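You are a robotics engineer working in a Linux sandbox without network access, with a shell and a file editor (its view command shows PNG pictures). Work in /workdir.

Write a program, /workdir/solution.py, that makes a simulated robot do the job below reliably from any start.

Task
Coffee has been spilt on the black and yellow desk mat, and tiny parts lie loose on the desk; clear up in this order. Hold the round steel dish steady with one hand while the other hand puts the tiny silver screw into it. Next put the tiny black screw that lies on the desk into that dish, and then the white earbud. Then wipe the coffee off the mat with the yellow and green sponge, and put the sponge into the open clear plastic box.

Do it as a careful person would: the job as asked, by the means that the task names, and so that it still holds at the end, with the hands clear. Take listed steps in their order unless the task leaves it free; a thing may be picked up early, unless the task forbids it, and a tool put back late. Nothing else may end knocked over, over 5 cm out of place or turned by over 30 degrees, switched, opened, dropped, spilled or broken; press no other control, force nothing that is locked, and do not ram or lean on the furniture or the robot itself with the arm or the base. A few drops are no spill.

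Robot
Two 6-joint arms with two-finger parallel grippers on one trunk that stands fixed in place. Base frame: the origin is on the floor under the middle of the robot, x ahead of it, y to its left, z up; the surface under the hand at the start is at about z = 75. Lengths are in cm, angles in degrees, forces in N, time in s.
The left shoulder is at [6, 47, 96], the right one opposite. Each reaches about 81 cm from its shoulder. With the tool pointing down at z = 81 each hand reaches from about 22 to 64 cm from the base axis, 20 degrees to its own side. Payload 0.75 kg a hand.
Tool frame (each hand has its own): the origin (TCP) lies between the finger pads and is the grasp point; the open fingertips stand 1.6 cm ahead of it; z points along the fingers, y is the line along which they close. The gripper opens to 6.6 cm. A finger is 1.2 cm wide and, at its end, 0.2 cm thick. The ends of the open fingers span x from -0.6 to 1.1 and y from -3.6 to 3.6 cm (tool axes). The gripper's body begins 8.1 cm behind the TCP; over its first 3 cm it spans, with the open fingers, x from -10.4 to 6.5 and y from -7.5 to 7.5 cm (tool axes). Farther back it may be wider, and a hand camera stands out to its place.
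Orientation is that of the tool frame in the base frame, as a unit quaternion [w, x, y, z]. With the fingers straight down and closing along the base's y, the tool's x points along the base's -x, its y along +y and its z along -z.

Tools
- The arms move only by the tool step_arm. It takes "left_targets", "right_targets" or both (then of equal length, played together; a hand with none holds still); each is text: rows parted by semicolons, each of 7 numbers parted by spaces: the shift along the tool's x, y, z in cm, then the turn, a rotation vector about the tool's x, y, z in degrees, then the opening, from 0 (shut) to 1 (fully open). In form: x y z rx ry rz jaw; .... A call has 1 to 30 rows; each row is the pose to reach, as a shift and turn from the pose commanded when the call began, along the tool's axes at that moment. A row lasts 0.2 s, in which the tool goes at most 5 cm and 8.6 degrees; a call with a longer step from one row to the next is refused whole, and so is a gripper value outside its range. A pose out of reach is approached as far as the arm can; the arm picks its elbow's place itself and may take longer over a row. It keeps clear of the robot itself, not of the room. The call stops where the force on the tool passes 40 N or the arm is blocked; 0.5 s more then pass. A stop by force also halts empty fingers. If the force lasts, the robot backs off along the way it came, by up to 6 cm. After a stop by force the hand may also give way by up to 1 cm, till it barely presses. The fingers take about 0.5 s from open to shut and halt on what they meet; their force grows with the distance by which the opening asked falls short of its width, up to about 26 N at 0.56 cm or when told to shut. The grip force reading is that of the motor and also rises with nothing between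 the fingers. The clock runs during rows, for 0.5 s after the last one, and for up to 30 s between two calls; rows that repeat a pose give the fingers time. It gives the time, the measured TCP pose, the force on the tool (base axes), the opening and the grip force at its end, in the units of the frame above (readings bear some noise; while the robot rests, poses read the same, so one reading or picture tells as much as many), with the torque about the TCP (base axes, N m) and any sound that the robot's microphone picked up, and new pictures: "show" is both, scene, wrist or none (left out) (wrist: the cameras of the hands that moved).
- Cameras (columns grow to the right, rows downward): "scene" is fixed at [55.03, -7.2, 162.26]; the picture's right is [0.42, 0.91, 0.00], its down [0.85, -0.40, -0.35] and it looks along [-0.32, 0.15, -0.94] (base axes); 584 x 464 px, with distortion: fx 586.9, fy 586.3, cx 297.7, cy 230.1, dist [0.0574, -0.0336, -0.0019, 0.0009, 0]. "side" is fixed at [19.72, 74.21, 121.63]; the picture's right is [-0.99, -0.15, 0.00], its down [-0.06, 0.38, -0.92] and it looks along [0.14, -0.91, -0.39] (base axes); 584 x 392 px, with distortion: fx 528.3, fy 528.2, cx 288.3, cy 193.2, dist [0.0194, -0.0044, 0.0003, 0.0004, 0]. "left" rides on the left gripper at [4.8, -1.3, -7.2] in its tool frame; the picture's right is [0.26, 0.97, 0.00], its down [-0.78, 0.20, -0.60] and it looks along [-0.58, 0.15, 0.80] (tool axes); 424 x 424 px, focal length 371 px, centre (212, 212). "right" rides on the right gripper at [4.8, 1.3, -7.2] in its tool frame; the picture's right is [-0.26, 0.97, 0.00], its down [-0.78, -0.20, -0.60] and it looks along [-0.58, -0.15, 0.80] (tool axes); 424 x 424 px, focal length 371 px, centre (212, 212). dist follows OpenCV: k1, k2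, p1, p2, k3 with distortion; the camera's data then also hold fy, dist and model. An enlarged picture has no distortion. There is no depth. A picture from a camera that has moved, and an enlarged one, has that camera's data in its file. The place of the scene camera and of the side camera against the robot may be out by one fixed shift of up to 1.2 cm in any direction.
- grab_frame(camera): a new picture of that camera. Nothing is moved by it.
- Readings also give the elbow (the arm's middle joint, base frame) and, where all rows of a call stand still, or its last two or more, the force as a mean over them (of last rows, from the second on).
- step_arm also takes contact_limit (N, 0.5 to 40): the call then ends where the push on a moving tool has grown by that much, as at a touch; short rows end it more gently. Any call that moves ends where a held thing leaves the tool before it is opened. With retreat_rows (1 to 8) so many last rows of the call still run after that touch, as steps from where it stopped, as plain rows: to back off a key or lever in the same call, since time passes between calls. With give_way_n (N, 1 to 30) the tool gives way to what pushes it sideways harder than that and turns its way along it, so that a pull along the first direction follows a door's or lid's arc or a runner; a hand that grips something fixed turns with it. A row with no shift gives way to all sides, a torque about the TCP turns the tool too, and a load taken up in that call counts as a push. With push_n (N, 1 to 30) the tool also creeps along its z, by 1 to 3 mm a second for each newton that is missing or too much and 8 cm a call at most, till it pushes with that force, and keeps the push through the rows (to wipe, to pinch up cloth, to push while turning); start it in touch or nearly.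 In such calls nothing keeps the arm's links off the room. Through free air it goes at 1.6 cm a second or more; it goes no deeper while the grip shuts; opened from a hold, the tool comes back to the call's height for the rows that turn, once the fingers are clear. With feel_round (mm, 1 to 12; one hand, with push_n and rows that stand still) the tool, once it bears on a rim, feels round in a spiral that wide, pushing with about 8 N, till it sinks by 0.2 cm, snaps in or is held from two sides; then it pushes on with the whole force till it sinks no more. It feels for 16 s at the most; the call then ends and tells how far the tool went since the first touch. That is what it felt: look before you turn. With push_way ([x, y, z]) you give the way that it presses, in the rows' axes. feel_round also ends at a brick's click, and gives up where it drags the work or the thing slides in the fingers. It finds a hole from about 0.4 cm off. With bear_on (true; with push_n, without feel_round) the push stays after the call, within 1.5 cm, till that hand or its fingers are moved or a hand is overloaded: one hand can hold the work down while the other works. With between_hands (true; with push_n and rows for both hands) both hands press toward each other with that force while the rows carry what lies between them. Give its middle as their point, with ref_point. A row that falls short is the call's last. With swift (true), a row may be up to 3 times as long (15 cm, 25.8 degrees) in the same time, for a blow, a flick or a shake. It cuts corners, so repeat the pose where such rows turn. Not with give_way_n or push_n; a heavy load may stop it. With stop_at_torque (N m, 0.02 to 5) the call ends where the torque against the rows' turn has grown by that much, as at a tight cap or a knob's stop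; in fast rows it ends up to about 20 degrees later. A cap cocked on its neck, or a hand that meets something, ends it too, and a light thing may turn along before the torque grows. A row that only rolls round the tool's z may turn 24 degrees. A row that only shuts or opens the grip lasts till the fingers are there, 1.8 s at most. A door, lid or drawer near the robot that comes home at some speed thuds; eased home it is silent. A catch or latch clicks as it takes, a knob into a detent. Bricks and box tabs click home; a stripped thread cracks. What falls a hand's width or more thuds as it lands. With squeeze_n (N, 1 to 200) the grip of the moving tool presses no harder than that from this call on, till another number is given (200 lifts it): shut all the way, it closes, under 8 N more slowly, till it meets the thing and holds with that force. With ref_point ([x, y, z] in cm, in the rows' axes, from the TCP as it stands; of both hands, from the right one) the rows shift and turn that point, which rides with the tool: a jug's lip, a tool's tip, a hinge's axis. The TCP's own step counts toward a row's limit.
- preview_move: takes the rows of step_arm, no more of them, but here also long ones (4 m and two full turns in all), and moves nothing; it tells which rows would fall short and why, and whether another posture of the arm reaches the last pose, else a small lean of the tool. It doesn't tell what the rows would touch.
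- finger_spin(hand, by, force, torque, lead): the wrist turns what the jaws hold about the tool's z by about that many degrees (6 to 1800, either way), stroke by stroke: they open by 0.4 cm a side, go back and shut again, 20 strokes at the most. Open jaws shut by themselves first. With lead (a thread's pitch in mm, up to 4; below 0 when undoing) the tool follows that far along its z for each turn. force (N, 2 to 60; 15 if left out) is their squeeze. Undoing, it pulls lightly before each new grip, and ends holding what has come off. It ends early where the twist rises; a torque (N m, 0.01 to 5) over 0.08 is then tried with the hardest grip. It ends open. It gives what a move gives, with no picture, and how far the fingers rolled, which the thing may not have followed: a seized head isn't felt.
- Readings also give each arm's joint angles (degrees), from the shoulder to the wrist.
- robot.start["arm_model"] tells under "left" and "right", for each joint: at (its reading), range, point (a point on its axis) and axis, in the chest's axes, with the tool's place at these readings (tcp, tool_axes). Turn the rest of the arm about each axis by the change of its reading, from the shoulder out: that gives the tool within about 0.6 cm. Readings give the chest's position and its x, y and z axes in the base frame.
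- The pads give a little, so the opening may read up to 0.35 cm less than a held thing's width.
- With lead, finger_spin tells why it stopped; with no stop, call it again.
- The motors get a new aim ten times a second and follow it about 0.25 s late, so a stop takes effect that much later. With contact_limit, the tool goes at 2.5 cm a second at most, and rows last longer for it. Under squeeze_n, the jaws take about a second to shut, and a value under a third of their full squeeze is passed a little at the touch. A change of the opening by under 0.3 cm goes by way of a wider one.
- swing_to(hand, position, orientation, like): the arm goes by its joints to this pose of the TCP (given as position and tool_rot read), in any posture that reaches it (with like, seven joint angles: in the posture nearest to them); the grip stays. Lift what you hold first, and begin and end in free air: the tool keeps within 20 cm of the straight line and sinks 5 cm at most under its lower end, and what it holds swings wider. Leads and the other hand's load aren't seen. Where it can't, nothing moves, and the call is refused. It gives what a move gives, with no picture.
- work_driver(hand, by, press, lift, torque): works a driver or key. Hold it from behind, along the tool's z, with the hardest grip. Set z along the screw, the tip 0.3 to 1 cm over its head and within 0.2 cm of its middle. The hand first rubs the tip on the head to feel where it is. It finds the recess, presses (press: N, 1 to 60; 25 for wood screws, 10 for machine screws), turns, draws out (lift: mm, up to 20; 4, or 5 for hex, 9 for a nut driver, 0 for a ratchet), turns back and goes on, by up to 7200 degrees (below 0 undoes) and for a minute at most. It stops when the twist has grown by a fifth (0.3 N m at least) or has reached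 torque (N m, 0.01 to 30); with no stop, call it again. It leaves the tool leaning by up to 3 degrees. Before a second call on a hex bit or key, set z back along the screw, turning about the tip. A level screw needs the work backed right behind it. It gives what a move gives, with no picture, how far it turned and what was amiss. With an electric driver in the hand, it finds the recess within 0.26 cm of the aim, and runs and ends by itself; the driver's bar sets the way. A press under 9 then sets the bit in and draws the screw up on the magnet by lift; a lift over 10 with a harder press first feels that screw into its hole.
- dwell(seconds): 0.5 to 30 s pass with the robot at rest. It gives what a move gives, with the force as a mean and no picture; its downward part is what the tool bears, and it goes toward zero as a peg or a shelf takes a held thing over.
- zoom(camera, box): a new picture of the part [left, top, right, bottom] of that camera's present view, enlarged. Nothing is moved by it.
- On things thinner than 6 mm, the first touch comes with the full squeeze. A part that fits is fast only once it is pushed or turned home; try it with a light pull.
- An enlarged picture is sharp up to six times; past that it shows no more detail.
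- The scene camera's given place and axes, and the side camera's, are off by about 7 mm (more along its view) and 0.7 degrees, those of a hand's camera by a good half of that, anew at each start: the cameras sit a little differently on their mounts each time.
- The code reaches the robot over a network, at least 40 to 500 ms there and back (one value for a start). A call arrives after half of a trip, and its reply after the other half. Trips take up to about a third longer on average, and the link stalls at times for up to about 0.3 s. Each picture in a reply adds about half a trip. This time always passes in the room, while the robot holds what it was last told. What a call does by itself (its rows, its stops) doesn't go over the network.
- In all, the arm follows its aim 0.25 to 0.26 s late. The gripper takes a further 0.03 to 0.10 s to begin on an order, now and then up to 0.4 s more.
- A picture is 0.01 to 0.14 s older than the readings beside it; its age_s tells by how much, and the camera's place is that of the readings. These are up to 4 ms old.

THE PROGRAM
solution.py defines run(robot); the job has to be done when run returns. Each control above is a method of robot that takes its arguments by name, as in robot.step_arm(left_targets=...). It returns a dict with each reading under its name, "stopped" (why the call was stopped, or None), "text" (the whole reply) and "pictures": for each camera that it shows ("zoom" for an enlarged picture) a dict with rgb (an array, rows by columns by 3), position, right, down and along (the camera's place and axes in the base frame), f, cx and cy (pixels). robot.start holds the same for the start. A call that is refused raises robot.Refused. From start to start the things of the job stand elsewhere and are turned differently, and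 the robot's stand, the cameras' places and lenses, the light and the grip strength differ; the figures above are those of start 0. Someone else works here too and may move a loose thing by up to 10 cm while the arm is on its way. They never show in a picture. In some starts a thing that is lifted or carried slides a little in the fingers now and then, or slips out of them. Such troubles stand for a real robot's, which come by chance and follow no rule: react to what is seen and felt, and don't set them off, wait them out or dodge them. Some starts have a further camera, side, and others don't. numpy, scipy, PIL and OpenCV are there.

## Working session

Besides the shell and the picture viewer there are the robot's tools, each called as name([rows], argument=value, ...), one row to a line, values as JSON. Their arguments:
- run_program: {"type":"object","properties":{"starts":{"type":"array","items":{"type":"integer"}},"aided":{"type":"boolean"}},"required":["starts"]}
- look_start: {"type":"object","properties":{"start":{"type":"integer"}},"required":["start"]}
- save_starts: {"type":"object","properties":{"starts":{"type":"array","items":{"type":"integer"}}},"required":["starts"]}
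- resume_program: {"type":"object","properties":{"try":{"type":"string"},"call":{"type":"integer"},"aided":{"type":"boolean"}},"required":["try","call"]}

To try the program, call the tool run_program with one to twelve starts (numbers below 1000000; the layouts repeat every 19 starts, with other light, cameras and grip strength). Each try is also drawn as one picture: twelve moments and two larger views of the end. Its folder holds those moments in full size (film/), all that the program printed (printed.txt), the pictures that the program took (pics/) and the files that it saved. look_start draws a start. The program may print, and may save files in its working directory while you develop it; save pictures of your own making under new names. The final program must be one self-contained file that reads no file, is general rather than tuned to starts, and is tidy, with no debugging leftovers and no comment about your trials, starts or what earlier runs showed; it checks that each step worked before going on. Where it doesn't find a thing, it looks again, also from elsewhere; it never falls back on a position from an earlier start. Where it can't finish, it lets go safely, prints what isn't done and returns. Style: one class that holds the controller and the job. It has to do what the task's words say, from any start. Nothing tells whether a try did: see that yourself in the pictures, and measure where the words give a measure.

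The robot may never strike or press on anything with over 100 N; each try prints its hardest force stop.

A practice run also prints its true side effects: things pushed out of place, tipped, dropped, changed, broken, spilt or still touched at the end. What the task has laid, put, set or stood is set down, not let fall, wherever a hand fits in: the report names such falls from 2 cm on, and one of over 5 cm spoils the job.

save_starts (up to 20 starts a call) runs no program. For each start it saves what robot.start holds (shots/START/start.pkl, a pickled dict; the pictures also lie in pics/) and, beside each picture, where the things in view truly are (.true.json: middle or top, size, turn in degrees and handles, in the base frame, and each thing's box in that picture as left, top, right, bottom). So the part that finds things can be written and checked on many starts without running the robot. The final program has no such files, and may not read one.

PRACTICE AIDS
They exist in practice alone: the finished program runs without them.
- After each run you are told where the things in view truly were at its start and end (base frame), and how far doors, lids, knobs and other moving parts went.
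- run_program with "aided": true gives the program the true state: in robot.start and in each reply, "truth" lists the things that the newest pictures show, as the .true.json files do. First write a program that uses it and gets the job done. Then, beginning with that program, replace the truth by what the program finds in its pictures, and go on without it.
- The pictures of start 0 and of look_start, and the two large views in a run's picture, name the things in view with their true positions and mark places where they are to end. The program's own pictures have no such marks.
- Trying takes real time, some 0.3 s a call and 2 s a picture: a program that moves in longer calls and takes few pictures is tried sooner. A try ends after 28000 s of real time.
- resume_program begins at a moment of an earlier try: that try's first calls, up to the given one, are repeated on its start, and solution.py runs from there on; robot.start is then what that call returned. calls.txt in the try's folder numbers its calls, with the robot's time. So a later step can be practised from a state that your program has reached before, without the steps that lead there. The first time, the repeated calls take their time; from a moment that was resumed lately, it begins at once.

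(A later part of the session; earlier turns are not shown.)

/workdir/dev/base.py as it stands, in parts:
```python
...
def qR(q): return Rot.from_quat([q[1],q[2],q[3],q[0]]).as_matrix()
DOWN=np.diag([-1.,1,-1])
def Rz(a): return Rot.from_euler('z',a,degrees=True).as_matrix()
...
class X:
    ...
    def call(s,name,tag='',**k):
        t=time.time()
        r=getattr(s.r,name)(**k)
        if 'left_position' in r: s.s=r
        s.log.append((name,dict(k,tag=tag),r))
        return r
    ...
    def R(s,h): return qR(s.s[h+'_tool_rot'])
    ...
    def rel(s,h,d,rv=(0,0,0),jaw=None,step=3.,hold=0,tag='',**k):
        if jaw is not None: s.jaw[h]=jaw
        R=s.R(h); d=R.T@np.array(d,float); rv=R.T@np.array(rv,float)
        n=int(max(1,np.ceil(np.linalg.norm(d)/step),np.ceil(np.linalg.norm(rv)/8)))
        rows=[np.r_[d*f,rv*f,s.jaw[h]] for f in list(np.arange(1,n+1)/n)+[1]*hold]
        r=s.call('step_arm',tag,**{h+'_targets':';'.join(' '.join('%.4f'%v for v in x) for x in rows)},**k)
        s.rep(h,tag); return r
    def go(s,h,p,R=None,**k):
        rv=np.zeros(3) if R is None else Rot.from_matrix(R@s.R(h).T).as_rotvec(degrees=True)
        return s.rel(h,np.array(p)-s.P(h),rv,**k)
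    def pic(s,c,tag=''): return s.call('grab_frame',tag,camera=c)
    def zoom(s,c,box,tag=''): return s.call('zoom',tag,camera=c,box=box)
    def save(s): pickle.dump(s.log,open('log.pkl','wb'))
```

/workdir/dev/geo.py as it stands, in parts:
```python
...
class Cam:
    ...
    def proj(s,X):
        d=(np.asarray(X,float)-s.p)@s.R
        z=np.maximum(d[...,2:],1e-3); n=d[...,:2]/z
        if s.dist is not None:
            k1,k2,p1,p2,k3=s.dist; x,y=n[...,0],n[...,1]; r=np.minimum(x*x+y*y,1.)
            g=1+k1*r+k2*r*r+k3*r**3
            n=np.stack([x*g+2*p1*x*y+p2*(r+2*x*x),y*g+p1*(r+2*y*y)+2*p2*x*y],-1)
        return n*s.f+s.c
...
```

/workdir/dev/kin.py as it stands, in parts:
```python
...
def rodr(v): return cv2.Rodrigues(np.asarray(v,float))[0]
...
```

```bash
cd /workdir/dev; cat > reg.py <<'E'
from geo import *
from kin import *
from scipy.optimize import least_squares
import copy,time
np.set_printoptions(precision=2,suppress=True,linewidth=170)
B=(24,72,-42,52); RES=0.1
def fingermask(h):
    m=np.ones((424,424),np.uint8)
    for P in ([(0,82),(114,82),(114,145),(0,335)],[(352,148),(424,180),(424,424),(380,424),(328,190)]):
        P=np.array(P)
        if h=='right': P[:,0]=423-P[:,0]
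        cv2.fillPoly(m,[P],0)
    return m
def feat(c,mask=None):
    xs=np.arange(B[0],B[1],RES); ys=np.arange(B[2],B[3],RES)
    G=np.stack(np.broadcast_arrays(xs[:,None],ys[None,:],75.),-1)
    uv=c.proj(G).astype(np.float32); h,w=c.rgb.shape[:2]
    g=np.log(c.rgb.astype(np.float32).mean(2)+15)
    if mask is None: mask=np.ones((h,w),np.uint8)
    ok=cv2.remap(mask,uv[...,0],uv[...,1],cv2.INTER_NEAREST)
    d=G-c.p; dep=d@c.R[:,2]; foot=dep/c.f[0]*np.sqrt(np.maximum(dep,1)/(c.p[2]-75))
    ok=(ok*(foot<0.2)*(dep>1)).astype(np.float32)
    if ok.any():
        sg=0.5*RES/np.median(foot[ok>0])
        if sg>.5: g=cv2.GaussianBlur(g,(0,0),sg)
    g=cv2.remap(g,uv[...,0],uv[...,1],cv2.INTER_LINEAR,borderMode=cv2.BORDER_REPLICATE)
    bl=lambda a,s: cv2.GaussianBlur(a*ok,(0,0),s)/(cv2.GaussianBlur(ok,(0,0),s)+1e-6)
    hp=bl(g,0.8)-bl(g,2.5)
    return (hp/np.sqrt(bl(hp*hp,3)+2e-5)*ok).astype(np.float32),ok>0
def match(F,ok,Fr,okr,rad,half=15,step=15):
    out=[]; r=int(rad/RES)
    cov=cv2.blur(ok.astype(np.float32),(2*half+1,)*2); Fp=np.pad(Fr,r)
    for i in range(half,F.shape[0]-half,step):
        for j in range(half,F.shape[1]-half,step):
            if cov[i,j]<.85 or not okr[i,j]: continue
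            m=cv2.matchTemplate(Fp[i-half:i+half+1+2*r,j-half:j+half+1+2*r],F[i-half:i+half+1,j-half:j+half+1],cv2.TM_CCORR_NORMED)
            _,v,_,(b,a)=cv2.minMaxLoc(m)
            if v<.35 or not(0<a<2*r and 0<b<2*r): continue
            da=.5*(m[a-1,b]-m[a+1,b])/(m[a-1,b]-2*v+m[a+1,b]-1e-9); db=.5*(m[a,b-1]-m[a,b+1])/(m[a,b-1]-2*v+m[a,b+1]-1e-9)
            out.append([i,j,i+a+da-r,j+b+db-r,v])
    out=np.array(out).reshape(-1,5); out[:,:4]=out[:,:4]*RES+[B[0],B[2],B[0],B[2]]
    return out
def z75(a): return np.c_[a,np.full(len(a),75.)]
def moved(c,d):
    c=copy.copy(c); c.p=c.p+d[:3]; c.R=rodr(d[3:6])@c.R; return c
def jac(c,X):
    d=X-c.p; Jm=np.zeros((len(X),3,6)); Jm[:,:,:3]=np.eye(3)
    for k in range(3): Jm[:,:,3+k]=np.cross(np.eye(3)[k],d)
    return Jm[:,:2]-(d[:,:2]/d[:,2:])[:,:,None]*Jm[:,2:3]
def ransac(c,M,tol,sig,rng,n=400):
    Jm=jac(c,z75(M[:,:2]))*sig; y=M[:,2:4]-M[:,:2]
    idx=rng.integers(len(M),size=(n,3)); A=Jm[idx].reshape(n,6,6); b=y[idx].reshape(n,6,1)
    At=A.transpose(0,2,1)
    d=np.linalg.solve(At@A+np.eye(6)*(tol/2)**2,At@b)[...,0]
    e=np.linalg.norm(np.einsum('mij,nj->nmi',Jm,d)-y,axis=2)
    sc=np.exp(-(e/tol)**2).sum(1)-.1*(d*d).sum(1); d=d[sc.argmax()]
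    for k in range(6):
        e=np.linalg.norm(Jm@d-y,axis=1); w=np.exp(-.5*(e/tol)**2)
        A=(Jm*w[:,None,None]).reshape(-1,6); d=np.linalg.solve(A.T@A+np.eye(6)*(tol/2)**2,A.T@(y*w[:,None]).ravel())
    return d*sig,e<tol,e
def register(c,mask,Fr,okr):
    rng=np.random.default_rng(0); info=[]
    for rad,tol in((4,.4),(2,.25),(.8,.15)):
        F,ok=feat(c,mask); M=match(F,ok,Fr,okr,rad)
        if len(M)<6: return None,None,info
        d,inl,e=ransac(c,M,tol,np.array([.7,.7,.7,.05,.05,.05]),rng)
        info.append((int(inl.sum()),len(M),round(float(np.median(e[inl])) if inl.any() else 9,3)))
        obs=(c.proj(z75(M[inl,:2])),M[inl,2:4])
        c=moved(c,d)
    return c,obs,info
if __name__=='__main__':
  import sys
  for s in map(int,sys.argv[1:]):
    L=pickle.load(open(f'../runs/003_start{s}/log.pkl','rb'))
    Fr=0;W=0
    for n,k,r in L:
        if k.get('tag')=='tile':
            F,ok=feat(Cam(r['pictures']['zoom'])); Fr=Fr+F;W=W+ok
    Fr=(Fr/np.maximum(W,1)).astype(np.float32); okr=W>0
    out=[]
    for h in('left','right'):
        for n,k,r in L:
            if k.get('tag')=='cal' and h+'_targets' in k:
                c0=Cam(r['pictures'][h]); t=time.time(); c,obs,info=register(c0,fingermask(h),Fr,okr)
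                if c is None: continue
                dR=c.R@c0.R.T; p=np.array(r[h+'_position']); tcp=c.p+dR@(p-c0.p)
                if s==0 and h=='left': print(h,p,'dtcp',tcp-p,'drot',Rot.from_matrix(dR).as_rotvec(degrees=True),info,round(time.time()-t,1))
                out.append((h,r,c0,c,obs,info))
    pickle.dump(out,open(f'reg{s}.pkl','wb'))
E
python3 reg.py 0 5 7 12
```

```text
left [39.66 26.41 90.39] dtcp [ 1.36 -0.23 -0.66] drot [ 2.3   0.97 -5.8 ] [(104, 193, 0.093), (137, 183, 0.034), (142, 170, 0.025)] 0.2
left [46.31  5.17 93.46] dtcp [ 0.52  0.57 -1.81] drot [ 4.37  2.18 -4.63] [(68, 132, 0.078), (92, 144, 0.027), (93, 118, 0.022)] 0.1
left [45.04  5.54 93.45] dtcp [ 1.02  0.06 -0.5 ] drot [ 2.43  0.34 -4.69] [(90, 179, 0.061), (104, 155, 0.035), (105, 134, 0.028)] 0.1
left [31.45 18.64 96.23] dtcp [ 1.59  0.14 -0.38] drot [ 2.03  0.43 -5.61] [(178, 337, 0.087), (227, 322, 0.058), (227, 278, 0.05)] 0.2
left [36.19 20.06 93.12] dtcp [ 1.46  0.07 -0.42] drot [ 1.9   0.61 -5.79] [(148, 256, 0.087), (182, 259, 0.055), (192, 224, 0.048)] 0.2
left [38.84 -0.83 93.73] dtcp [ 0.81  0.6  -1.78] drot [ 4.74  1.32 -4.62] [(93, 183, 0.072), (135, 197, 0.022), (137, 163, 0.017)] 0.2
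left [34.53 -0.17 96.84] dtcp [ 1.29  0.05 -0.47] drot [ 2.69 -0.18 -4.75] [(141, 286, 0.043), (161, 261, 0.018), (164, 207, 0.015)] 0.2
left [ 35.54   8.34 101.41] dtcp [ 1.41  0.2  -0.41] drot [ 2.13  0.09 -4.95] [(157, 348, 0.056), (196, 318, 0.039), (210, 259, 0.035)] 0.2
left [47.17 17.76 97.14] dtcp [ 1.24  0.   -0.4 ] drot [ 1.93  0.85 -5.18] [(125, 181, 0.07), (137, 170, 0.033), (140, 159, 0.029)] 0.2
left [ 39.14   2.26 100.08] dtcp [ 0.85  0.37 -1.06] drot [ 3.09  0.34 -4.31] [(134, 260, 0.051), (155, 242, 0.033), (154, 195, 0.025)] 0.2
left [ 39.18   2.14 100.3 ] dtcp [ 0.88  0.33 -0.68] drot [ 2.48 -0.21 -4.29] [(148, 261, 0.05), (155, 231, 0.029), (157, 190, 0.027)] 0.2
left [41.02 24.67 87.35] dtcp [ 1.27 -0.11 -0.6 ] drot [ 1.38  1.08 -6.13] [(105, 187, 0.097), (149, 182, 0.058), (140, 180, 0.042)] 0.2
left [39.3   0.23 95.8 ] dtcp [ 1.1   0.75 -0.51] drot [ 2.15 -0.29 -4.43] [(167, 355, 0.061), (208, 318, 0.046), (216, 261, 0.043)] 0.2
left [39.26  0.34 96.18] dtcp [ 1.09  0.75 -0.6 ] drot [ 2.34 -0.07 -4.4 ] [(170, 341, 0.064), (209, 313, 0.047), (215, 263, 0.04)] 0.2
left [39.64 18.47 88.87] dtcp [ 1.54  0.14 -0.64] drot [ 2.52  0.54 -5.87] [(133, 219, 0.079), (144, 201, 0.025), (155, 174, 0.018)] 0.2
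left [42.34 20.03 90.66] dtcp [ 1.48  0.06 -0.68] drot [ 2.74  0.63 -5.78] [(117, 202, 0.071), (131, 178, 0.025), (143, 172, 0.019)] 0.2
left [36.37 -0.49 99.17] dtcp [ 1.1  1.1 -1.4] drot [ 3.79  0.68 -4.33] [(190, 453, 0.068), (238, 407, 0.054), (246, 323, 0.045)] 0.3
left [45.58  7.69 90.81] dtcp [ 0.36 -0.13 -0.38] drot [ 2.95  0.7  -5.26] [(156, 312, 0.047), (255, 323, 0.013), (264, 294, 0.012)] 0.2
left [42.16 17.41 99.14] dtcp [ 0.82 -0.35 -0.42] drot [ 2.74  0.82 -5.23] [(144, 278, 0.059), (212, 298, 0.043), (215, 261, 0.04)] 0.2
left [34.82 14.39 99.34] dtcp [ 1.44  0.63 -0.63] drot [ 2.74 -0.37 -5.43] [(128, 300, 0.075), (139, 279, 0.031), (153, 230, 0.025)] 0.2
left [ 33.25   8.58 101.72] dtcp [ 0.82 -0.2  -0.47] drot [ 2.41 -0.4  -5.88] [(178, 293, 0.048), (246, 335, 0.016), (249, 280, 0.014)] 0.2
left [42.7  24.63 99.45] dtcp [ 0.67 -0.82 -0.31] drot [ 0.95 -0.59 -6.55] [(110, 274, 0.051), (161, 279, 0.019), (177, 212, 0.016)] 0.2
left [43.67  7.94 99.96] dtcp [ 0.15  0.17 -1.87] drot [ 3.5   2.59 -4.91] [(109, 198, 0.057), (203, 267, 0.017), (210, 251, 0.014)] 0.2
left [37.22  1.94 95.66] dtcp [ 0.76 -0.08 -0.34] drot [ 2.93  0.42 -4.94] [(188, 278, 0.042), (233, 296, 0.01), (241, 270, 0.009)] 0.2
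left [35.32  6.08 89.6 ] dtcp [ 1.2  -0.33 -0.52] drot [ 2.5  -0.97 -6.42] [(102, 218, 0.062), (146, 220, 0.022), (154, 192, 0.017)] 0.2
left [ 41.89   6.58 101.73] dtcp [ 0.78 -0.32 -0.57] drot [ 1.4  -0.93 -5.78] [(167, 240, 0.044), (177, 235, 0.016), (179, 201, 0.014)] 0.2
left [ 41.28   2.61 101.61] dtcp [ 0.38  0.16 -1.44] drot [ 3.38  0.66 -4.94] [(109, 173, 0.035), (154, 200, 0.013), (158, 183, 0.011)] 0.2
left [35.51 18.73 96.95] dtcp [ 1.38 -0.05 -0.37] drot [ 2.34  1.03 -5.37] [(124, 265, 0.075), (181, 291, 0.05), (202, 237, 0.055)] 0.2
left [42.11  7.49 97.34] dtcp [ 0.62 -0.56 -0.47] drot [ 1.31 -1.36 -6.38] [(160, 225, 0.055), (185, 228, 0.014), (188, 200, 0.012)] 0.2
left [38.89  4.13 89.6 ] dtcp [ 1.15 -0.32 -0.26] drot [ 3.41  0.15 -5.31] [(84, 139, 0.04), (112, 143, 0.013), (115, 129, 0.01)] 0.2
```

```bash
cd /workdir/dev; cat > t3.py <<'E'
from reg import *
for s in (0,5,7,12):
    L=pickle.load(open(f'../runs/003_start{s}/log.pkl','rb')); out=pickle.load(open(f'reg{s}.pkl','rb'))
    for H in('left','right'):
        K=Kin(L[0][2],H); E=[];D=[];qp=None;N=[]
        for h,r,c0,c,obs,info in out:
            if h!=H: continue
            N.append(info[-1][0])
            q=np.radians(np.array(r[h+'_joint angles'])[J])
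            dR=c.R@c0.R.T; p=np.array(r[h+'_position']); tcp=c.p+dR@(p-c0.p)
            q1=K.ik(tcp,dR@qR(r[h+'_tool_rot']),q)
            if info[-1][0]>40:
                E.append(np.degrees(q1-q)); D.append(np.r_[tcp-p,Rot.from_matrix(dR).as_rotvec(degrees=True)])
                if s==0 and h=='left' and qp is not None: print(np.degrees(q).round(),'dq',np.degrees(q-qp).round(),'err',E[-1])
            qp=q
        print(s,H,len(E),'inl',min(N),np.median(N),'q err',np.median(E,0),'sd',np.std(E,0),'\n      pose',np.median(D,0),np.std(D,0))
E
python3 t3.py
```

```text
[ 46.  59.  17.  -0. 104.  46.] dq [ 15.  46. -87.   0.  40.  14.] err [-0.23  3.94 -3.76 -1.58  4.33 -5.27]
[ 47.  56.  23.  -0. 103.  47.] dq [ 1. -3.  6.  0. -0.  1.] err [-0.14 -3.7   9.25 -1.71 -3.6  -5.01]
[ 48.   7. 101.   0.  72.  48.] dq [  1. -50.  78.   0. -31.   1.] err [-1.3   3.01 -3.34 -1.25  1.97 -6.55]
[ 42.  12. 100.   0.  67.  41.] dq [-7.  5. -1.  0. -5. -7.] err [-0.96  3.21 -3.82 -1.06  2.29 -6.4 ]
[ 56.  58.  18.  -0. 103.  56.] dq [ 14.  46. -81.  -0.  35.  14.] err [-0.43  6.63 -9.16 -1.82  7.18 -5.58]
[ 59.  48.  33.  -0. 101.  59.] dq [  3. -11.  15.   0.  -1.   4.] err [ -0.56  11.23 -20.84  -1.91  11.73  -6.01]
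[53. 27. 60.  0. 93. 52.] dq [ -6. -21.  28.   0.  -8.  -7.] err [-0.81  3.23 -4.65 -1.48  3.07 -5.95]
[35. 30. 64.  1. 85. 35.] dq [-18.   3.   3.   1.  -8. -17.] err [-0.37  4.07 -6.22 -1.11  3.96 -5.47]
[ 53.  53.  15.   0. 111.  53.] dq [ 18.  24. -49.  -1.  26.  18.] err [-0.34  4.8  -6.88 -1.86  4.85 -5.47]
[ 54.  54.  13.  -0. 112.  54.] dq [ 0.  1. -2. -0.  1.  1.] err [-0.38  3.39 -5.04 -1.8   3.46 -5.39]
[32. 20. 99.  0. 62. 22.] dq [-21. -34.  87.   0. -50. -32.] err [-0.38  3.43 -4.21 -0.98  2.49 -5.94]
[ 55.  59.  13.  -0. 108.  87.] dq [ 22.  38. -86.  -1.  46.  65.] err [ -0.8    6.14 -11.05  -1.7    6.46  -5.9 ]
[ 55.  58.  15.  -0. 107.  83.] dq [ 0. -1.  2. -0. -1. -4.] err [-0.83  5.63 -9.87 -1.57  6.02 -5.86]
[40. 23. 92.  0. 67. 79.] dq [-14. -34.  77.   1. -40.  -4.] err [-0.6   3.67 -4.69 -1.97  3.09 -5.67]
[36. 23. 88.  0. 69. 73.] dq [-4. -0. -4.  0.  2. -6.] err [-0.31  3.91 -4.96 -1.99  3.09 -5.5 ]
[ 58.  54.  17.  -1. 108. 101.] dq [ 21.  31. -71.  -1.  39.  28.] err [ -1.08  15.08 -27.47  -1.84  15.73  -6.58]
[ 45.  47.  45.   0.  89. -54.] dq [ -13.   -6.   28.    1.  -20. -155.] err [ 0.49  4.8  -8.35 -1.86  6.14 -4.79]
[ 39.  22.  72.   0.  86. -13.] dq [ -6. -25.  27.  -0.  -3.  41.] err [ 0.43  3.69 -5.12 -1.73  3.62 -4.76]
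[ 49.  16.  82.  -0.  82. 113.] dq [  9.  -7.  10.  -0.  -4. 126.] err [-0.98  2.35 -2.28 -2.19  1.67 -6.18]
[ 50.  18.  75.  12.  81. -19.] dq [   1.    3.   -7.   12.   -1. -132.] err [-0.03  3.51 -4.8  -1.47  3.94 -5.12]
[ 16.  14.  92.  36.  78. -39.] dq [-34.  -4.  17.  24.  -3. -20.] err [ 1.32  3.9  -5.62 -1.9   3.94 -3.1 ]
[ 40.  54.  17.  18. 115.  -2.] dq [ 24.  40. -75. -18.  36.  38.] err [ 0.33  5.64 -6.71 -1.35  6.36 -3.61]
[ 56.  45.  39.  -2.  97. -14.] dq [ 16.  -8.  23. -21. -18. -12.] err [ -0.08   6.06 -10.69  -1.69   6.92  -5.7 ]
[50. 23. 93. 16. 47. 50.] dq [ -6. -23.  54.  19. -50.  64.] err [-0.69  3.45 -5.24 -1.37  4.43 -5.83]
[39. 37. 47. 27. 94.  6.] dq [-11.  14. -46.  11.  47. -45.] err [  0.32   6.3  -10.82  -1.27   6.77  -2.91]
[ 47.  51.  17.  13. 107.   4.] dq [  9.  14. -30. -15.  13.  -2.] err [ 0.14  3.54 -3.86 -1.5   4.29 -4.69]
[46. 12. 92. -5. 77. 23.] dq [ -1. -39.  75. -18. -29.  19.] err [-0.75  3.3  -4.01 -1.12  2.5  -6.18]
[36. 30. 71. 34. 73. -6.] dq [-10.  18. -21.  39.  -4. -29.] err [ 0.42  4.28 -7.14 -1.92  5.14 -3.46]
[54. 38. 65. -6. 73. 21.] dq [ 19.   8.  -6. -40.  -0.  27.] err [-0.23  4.36 -7.3  -1.37  5.27 -5.92]
0 left 30 inl 93 170.5 q err [-0.36  3.91 -5.18 -1.7   4.12 -5.54] sd [0.56 2.95 5.93 0.31 3.24 0.95] 
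      pose [ 1.09  0.06 -0.51  2.49  0.43 -5.25] [0.38 0.41 0.46 0.84 0.84 0.66]
0 right 29 inl 24 137.5 q err [-0.46  1.04 -1.63  0.43 -0.2   1.93] sd [0.31 1.66 3.36 0.35 1.7  0.41] 
      pose [ 0.72  0.32 -0.08  0.86 -0.09 -2.37] [0.14 0.15 0.08 0.46 0.27 0.09]
5 left 30 inl 85 193.5 q err [ 0.06 -2.33  3.31  2.78 -1.16  3.11] sd [0.64 1.97 3.95 0.52 1.96 1.05] 
      pose [-1.16 -0.01  0.35 -1.8   1.99  3.23] [0.33 0.39 0.12 0.57 0.42 0.7 ]
5 right 30 inl 74 184.5 q err [-1.76 -0.84  0.75  2.73  1.29 -3.19] sd [0.35 1.27 2.65 0.37 1.36 0.58] 
      pose [-0.09 -0.96  0.18  0.76  2.91  1.2 ] [0.2  0.17 0.24 0.72 0.57 1.  ]
7 left 30 inl 58 116.0 q err [ 1.07  3.19 -3.35 -2.07 -1.35 -0.44] sd [0.88 3.45 6.72 0.82 3.54 1.25] 
      pose [ 0.9  -1.36 -1.12  0.36 -2.12 -1.34] [0.39 0.77 0.26 0.9  0.45 0.56]
7 right 29 inl 38 100.0 q err [-1.44 -2.06  3.16  0.92 -1.33 -2.68] sd [0.33 3.76 7.69 0.44 4.2  0.73] 
      pose [ 0.16 -1.32 -0.15  0.85  0.47  0.86] [0.19 0.26 0.23 0.44 0.55 0.42]
12 left 30 inl 75 158.0 q err [ 0.4  -2.69  4.28 -1.88 -1.57 -1.74] sd [0.64 3.4  6.9  0.61 3.56 0.85] 
      pose [-0.52  1.05 -0.19  1.41 -1.24 -2.  ] [0.21 0.26 0.16 0.52 0.39 0.64]
12 right 30 inl 82 160.0 q err [ 1.32  1.29 -0.48 -0.65  0.9   1.62] sd [0.45 1.04 1.99 0.37 1.18 0.51] 
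      pose [-0.92  0.54 -0.84 -1.82  0.74 -0.21] [0.27 0.3  0.13 0.38 0.24 0.41]
```

```bash
cd /workdir; cat dev/base.py > solution.py; cat >> solution.py <<'E'
def proj(c,p):
    d=np.array(p)-c['position']; return np.array([d@c['right'],d@c['down']])/(d@c['along'])*c['f']+[c['cx'],c['cy']]
def run(robot):
    x=X(robot)
    try:
        c=robot.start['pictures']['side']; print(c['position'])
        def zm(p,size,tag):
            u,v=proj(c,p); r=size/2*c['f']/((np.array(p)-c['position'])@c['along'])
            x.zoom('side',[int(u-r*1.49),int(v-r),int(u+r*1.49),int(v+r)],tag=tag)
        zm([41,1,77],11,'dish'); zm([50,16,78],12,'box'); zm([36.6,18.9,76.6],8,'sponge'); zm([37.8,-12.5,76.1],6,'earbud')
        x.go('right',[28,-42,104],DOWN)
        h='left'; p=np.array([40,15,102.])
        v=p-c['position']; v/=np.linalg.norm(v)
        z=np.array([0,0,-1.]); z-=v*(z@v); z/=np.linalg.norm(z)
        R=np.c_[-v,np.cross(z,-v),z]
        for a in (0,90):
            R1=R@Rz(a)
            x.go(h,p,R1,jaw=1,hold=3); x.go(h,p,R1,hold=3)
            zm(p-z*4,13,'f%d'%a); zm(p-z*9,24,'g%d'%a)
            if a==0:
                x.rel(h,[0,0,0],jaw=0,hold=3); zm(p-z*4,13,'shut')
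        x.go(h,[38,8,83],DOWN,jaw=1,hold=3)
        for j in (1,.5,.25,.1,0):
            x.rel(h,[0,0,0],jaw=j,hold=3); x.pic(h,'jaw')
        x.go(h,[34,20,96],DOWN,jaw=1)
        x.go(h,[39,0,94],DOWN,show='wrist',tag='dyn',hold=2)
        for i in range(3):
            x.call('dwell',seconds=.5); x.pic(h,'dyn')
    finally: x.save()
E
```

```text
(no output)
```

run_program(starts=[3], aided=true)

```text
start 3: the program crashed; ended at 10 s after 9 calls; force stops 0; side effects: sponge was laid on the spill, not wiped over it; picture: runs/004_start3/film.png
truly, at the start (base frame, cm): steel parts dish middle [41.0, 1.0, 77.1], turned -90.0 degrees; case screw middle [34.9, 10.5, 75.3], turned 150.0 degrees; parts dish top [41.0, 1.0, 76.4], turned -90.0 degrees; case screw middle [41.8, 12.3, 75.3], turned -38.0 degrees; earbud middle [37.8, -12.5, 76.1], turned 61.0 degrees; sponge middle [36.6, 18.9, 76.6]; screw tub top [50.0, 16.0, 75.4], turned -90.0 degrees; video adapter cover middle [34.3, 47.9, 77.6], turned -37.0 degrees; parts box middle [50.0, 16.0, 78.0], turned -90.0 degrees; opened home computer middle [45.3, 56.0, 78.9], turned -37.0 degrees; soldering iron middle [62.2, -2.8, 78.8], turned -90.0 degrees; iron stand middle [62.2, -3.2, 77.3], turned -90.0 degrees; soldering station switch middle [68.7, 9.6, 82.0], turned to -0.0 degrees (shut 0.0, open 44.0); iron cord middle [69.7, 20.1, 75.5]; right key middle [73.6, 37.5, 77.6], slid to -0.0 (shut 0.0, open 0.4); circuit board middle [60.6, -18.2, 76.0], turned -86.0 degrees
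truly, at the end (base frame, cm): steel parts dish middle [41.0, 1.0, 77.1], turned -90.0 degrees; case screw middle [34.9, 10.5, 75.3], turned 150.0 degrees; parts dish top [41.0, 1.0, 76.4], turned -90.0 degrees; earbud middle [37.8, -12.5, 76.1], turned 61.0 degrees; sponge middle [36.6, 18.9, 76.6]; screw tub top [50.0, 16.0, 75.4], turned -90.0 degrees; parts box middle [50.0, 16.0, 78.0], turned -90.0 degrees; soldering station switch middle [68.7, 9.6, 82.0], turned to -0.0 degrees (shut 0.0, open 44.0); soldering iron middle [62.2, -2.8, 78.8], turned -90.0 degrees; temperature dial middle [68.8, 11.6, 78.1], turned to 0.0 degrees (shut 0.0, open 270.0); iron stand middle [62.2, -3.2, 77.3], turned -90.0 degrees; iron cord middle [69.7, 20.1, 75.5]; memory chip middle [57.9, -43.9, 75.3], turned -102.0 degrees; memory chip middle [58.4, -38.8, 75.3], turned -66.0 degrees; video adapter cover middle [34.3, 47.9, 77.6], turned -37.0 degrees; soldering station middle [76.0, 13.8, 79.9], turned -90.0 degrees
truly, parts that move: soldering station switch turns from 0 (shut) to 44 (open) degrees: -0 at the start, -0 to -0 on the way, -0 at the end; right key slides from 0 (shut) to 4 (open) mm: -0 at the start, -0 to -0 on the way, -0 at the end; temperature dial turns from 0 (shut) to 270 (open) degrees: 0 at the start, 0 to 0 on the way, 0 at the end
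[-27.52  48.04 111.84]
Traceback (most recent call last):
  File "solution.py", line 54, in run
    zm(p-z*4,13,'f%d'%a); zm(p-z*9,24,'g%d'%a)
                          ~~^^^^^^^^^^^^^^^^^^
  File "solution.py", line 44, in zm
    x.zoom('side',[int(u-r*1.49),int(v-r),int(u+r*1.49),int(v+r)],tag=tag)
    ~~~~~~^^^^^^^^^^^^^^^^^^^^^^^^^^^^^^^^^^^^^^^^^^^^^^^^^^^^^^^^^^^^^^^^
  File "solution.py", line 34, in zoom
    def zoom(s,c,box,tag=''): return s.call('zoom',tag,camera=c,box=box)
                                     ~~~~~~^^^^^^^^^^^^^^^^^^^^^^^^^^^^^
  File "solution.py", line 14, in call
    r=getattr(s.r,name)(**k)
Refused: -10 is not a number from 0 to 392
```

```bash
cd /workdir/dev; cat > t4.py <<'E'
from geo import *
from kin import *
L=pickle.load(open('../runs/004_start3/log.pkl','rb'))
ims=[]
for n,k,r in L:
    if 'left_position' in r: st=r
    if n=='zoom':
        c=Cam(r['pictures']['zoom']); im=np.zeros((400,584,3),np.uint8); a=c.rgb[:400]; 
        if k['tag'][0] in 'fg' or k['tag']=='shut':
            a=(255*(a/255.)**.5).astype(np.uint8)
            p=np.array(st['left_position']); print(k['tag'],'px/cm',c.f[0]/((p-c.p)@c.R[:,2]),st['left_grip_width'])
        im[:a.shape[0],:a.shape[1]]=a
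        ims.append(im)
save('a',np.vstack([np.hstack(ims[i:i+3]) for i in (0,3,6)]))
E
python3 t4.py
```

```text
f0 px/cm 29.820521851749405 6.6Traceback (most recent call last):
  File "/workdir/dev/t4.py", line 14, in <module>
    save('a',np.vstack([np.hstack(ims[i:i+3]) for i in (0,3,6)]))
                        ~~~~~~~~~^^^^^^^^^^^^
    return _nx.concatenate(arrs, 1, dtype=dtype, casting=casting)
           ~~~~~~~~~~~~~~~^^^^^^^^^^^^^^^^^^^^^^^^^^^^^^^^^^^^^^^
ValueError: need at least one array to concatenate
```

View /workdir/view/a.png

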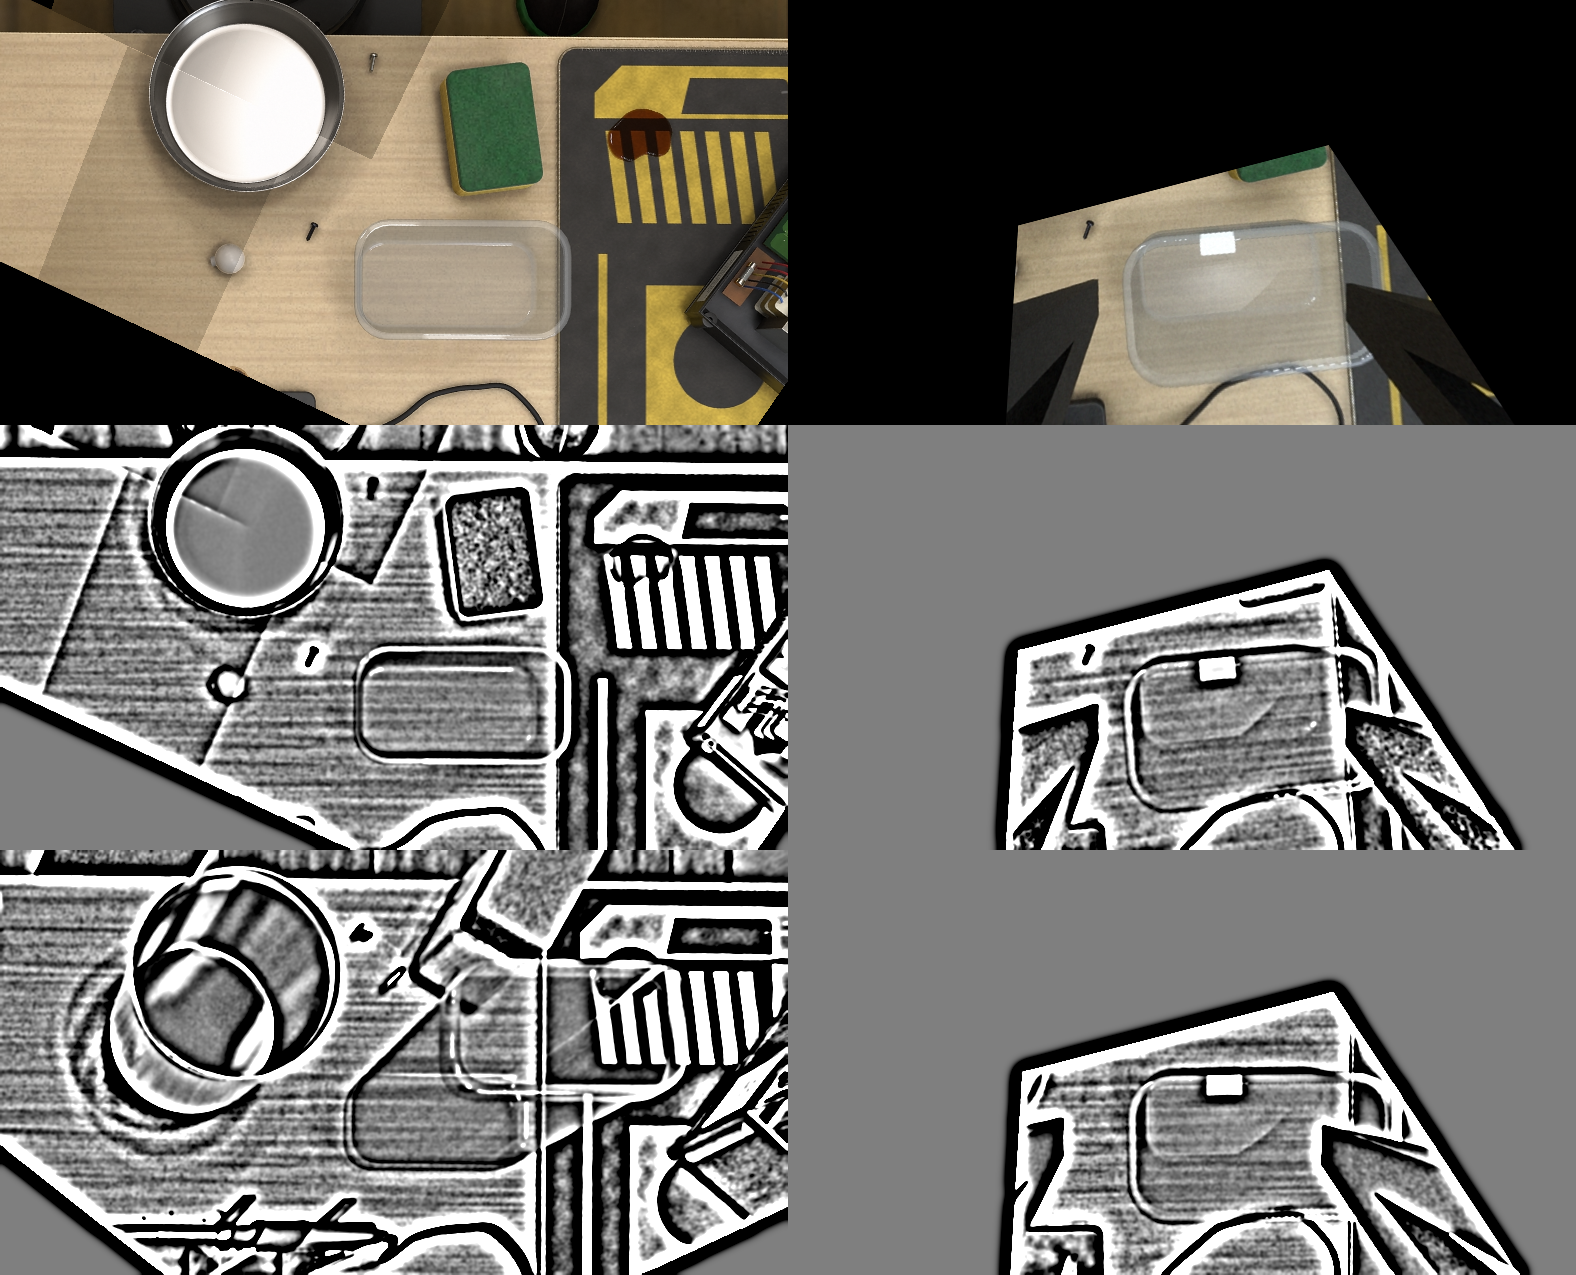

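```bash
cd /workdir; sed -i 's/\[int(u-r\*1.49),int(v-r),int(u+r\*1.49),int(v+r)\]/[max(0,int(u-r*1.49)),max(0,int(v-r)),int(u+r*1.49),int(v+r)]/; s/40,15,102\./40,15,97./' solution.py
```

```text
(no output)
```

run_program(starts=[3], aided=true)

```text
start 3: the program ran to its end; ended at 44 s after 34 calls; force stops 0; side effects: sponge was laid on the spill, not wiped over it; picture: runs/005_start3/film.png
truly, at the start (base frame, cm): steel parts dish middle [41.0, 1.0, 77.1], turned -90.0 degrees; case screw middle [34.9, 10.5, 75.3], turned 150.0 degrees; parts dish top [41.0, 1.0, 76.4], turned -90.0 degrees; case screw middle [41.8, 12.3, 75.3], turned -38.0 degrees; earbud middle [37.8, -12.5, 76.1], turned 61.0 degrees; sponge middle [36.6, 18.9, 76.6]; screw tub top [50.0, 16.0, 75.4], turned -90.0 degrees; video adapter cover middle [34.3, 47.9, 77.6], turned -37.0 degrees; parts box middle [50.0, 16.0, 78.0], turned -90.0 degrees; opened home computer middle [45.3, 56.0, 78.9], turned -37.0 degrees; soldering iron middle [62.2, -2.8, 78.8], turned -90.0 degrees; iron stand middle [62.2, -3.2, 77.3], turned -90.0 degrees; soldering station switch middle [68.7, 9.6, 82.0], turned to -0.0 degrees (shut 0.0, open 44.0); iron cord middle [69.7, 20.1, 75.5]; right key middle [73.6, 37.5, 77.6], slid to -0.0 (shut 0.0, open 0.4); circuit board middle [60.6, -18.2, 76.0], turned -86.0 degrees
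truly, at the end (base frame, cm): steel parts dish middle [41.0, 1.0, 77.1], turned -90.0 degrees; case screw middle [34.9, 10.5, 75.3], turned 150.0 degrees; parts dish top [41.0, 1.0, 76.4], turned -90.0 degrees; case screw middle [41.8, 12.3, 75.3], turned -38.0 degrees; earbud middle [37.8, -12.5, 76.1], turned 61.0 degrees; sponge middle [36.6, 18.9, 76.6]; screw tub top [50.0, 16.0, 75.4], turned -90.0 degrees; parts box middle [50.0, 16.0, 78.0], turned -90.0 degrees; soldering iron middle [62.2, -2.8, 78.8], turned -90.0 degrees; iron stand middle [62.2, -3.2, 77.3], turned -90.0 degrees; circuit board middle [60.6, -18.2, 76.0], turned -86.0 degrees; soldering station switch middle [68.7, 9.6, 82.0], turned to -0.0 degrees (shut 0.0, open 44.0); temperature dial middle [68.8, 11.6, 78.1], turned to 0.0 degrees (shut 0.0, open 270.0); brass wool pot middle [73.0, 2.5, 76.7], turned -90.0 degrees; circuit board middle [60.6, -27.2, 76.0], turned -114.0 degrees; circuit board middle [68.4, -19.6, 76.0], turned -59.0 degrees
truly, parts that move: soldering station switch turns from 0 (shut) to 44 (open) degrees: -0 at the start, -0 to -0 on the way, -0 at the end; right key slides from 0 (shut) to 4 (open) mm: -0 at the start, -0 to -0 on the way, -0 at the end; temperature dial turns from 0 (shut) to 270 (open) degrees: 0 at the start, 0 to 0 on the way, 0 at the end
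[-27.52  48.04 111.84]
```

```bash
cd /workdir/dev; sed -i 's/004_start3/005_start3/' t4.py; python3 t4.py
```

```text
f0 px/cm 30.035505306913095 6.6
g0 px/cm 16.1885214428017 6.6
shut px/cm 30.024433366668866 0.0
f90 px/cm 29.94777522789224 6.6
g90 px/cm 16.141236729230364 6.6
```

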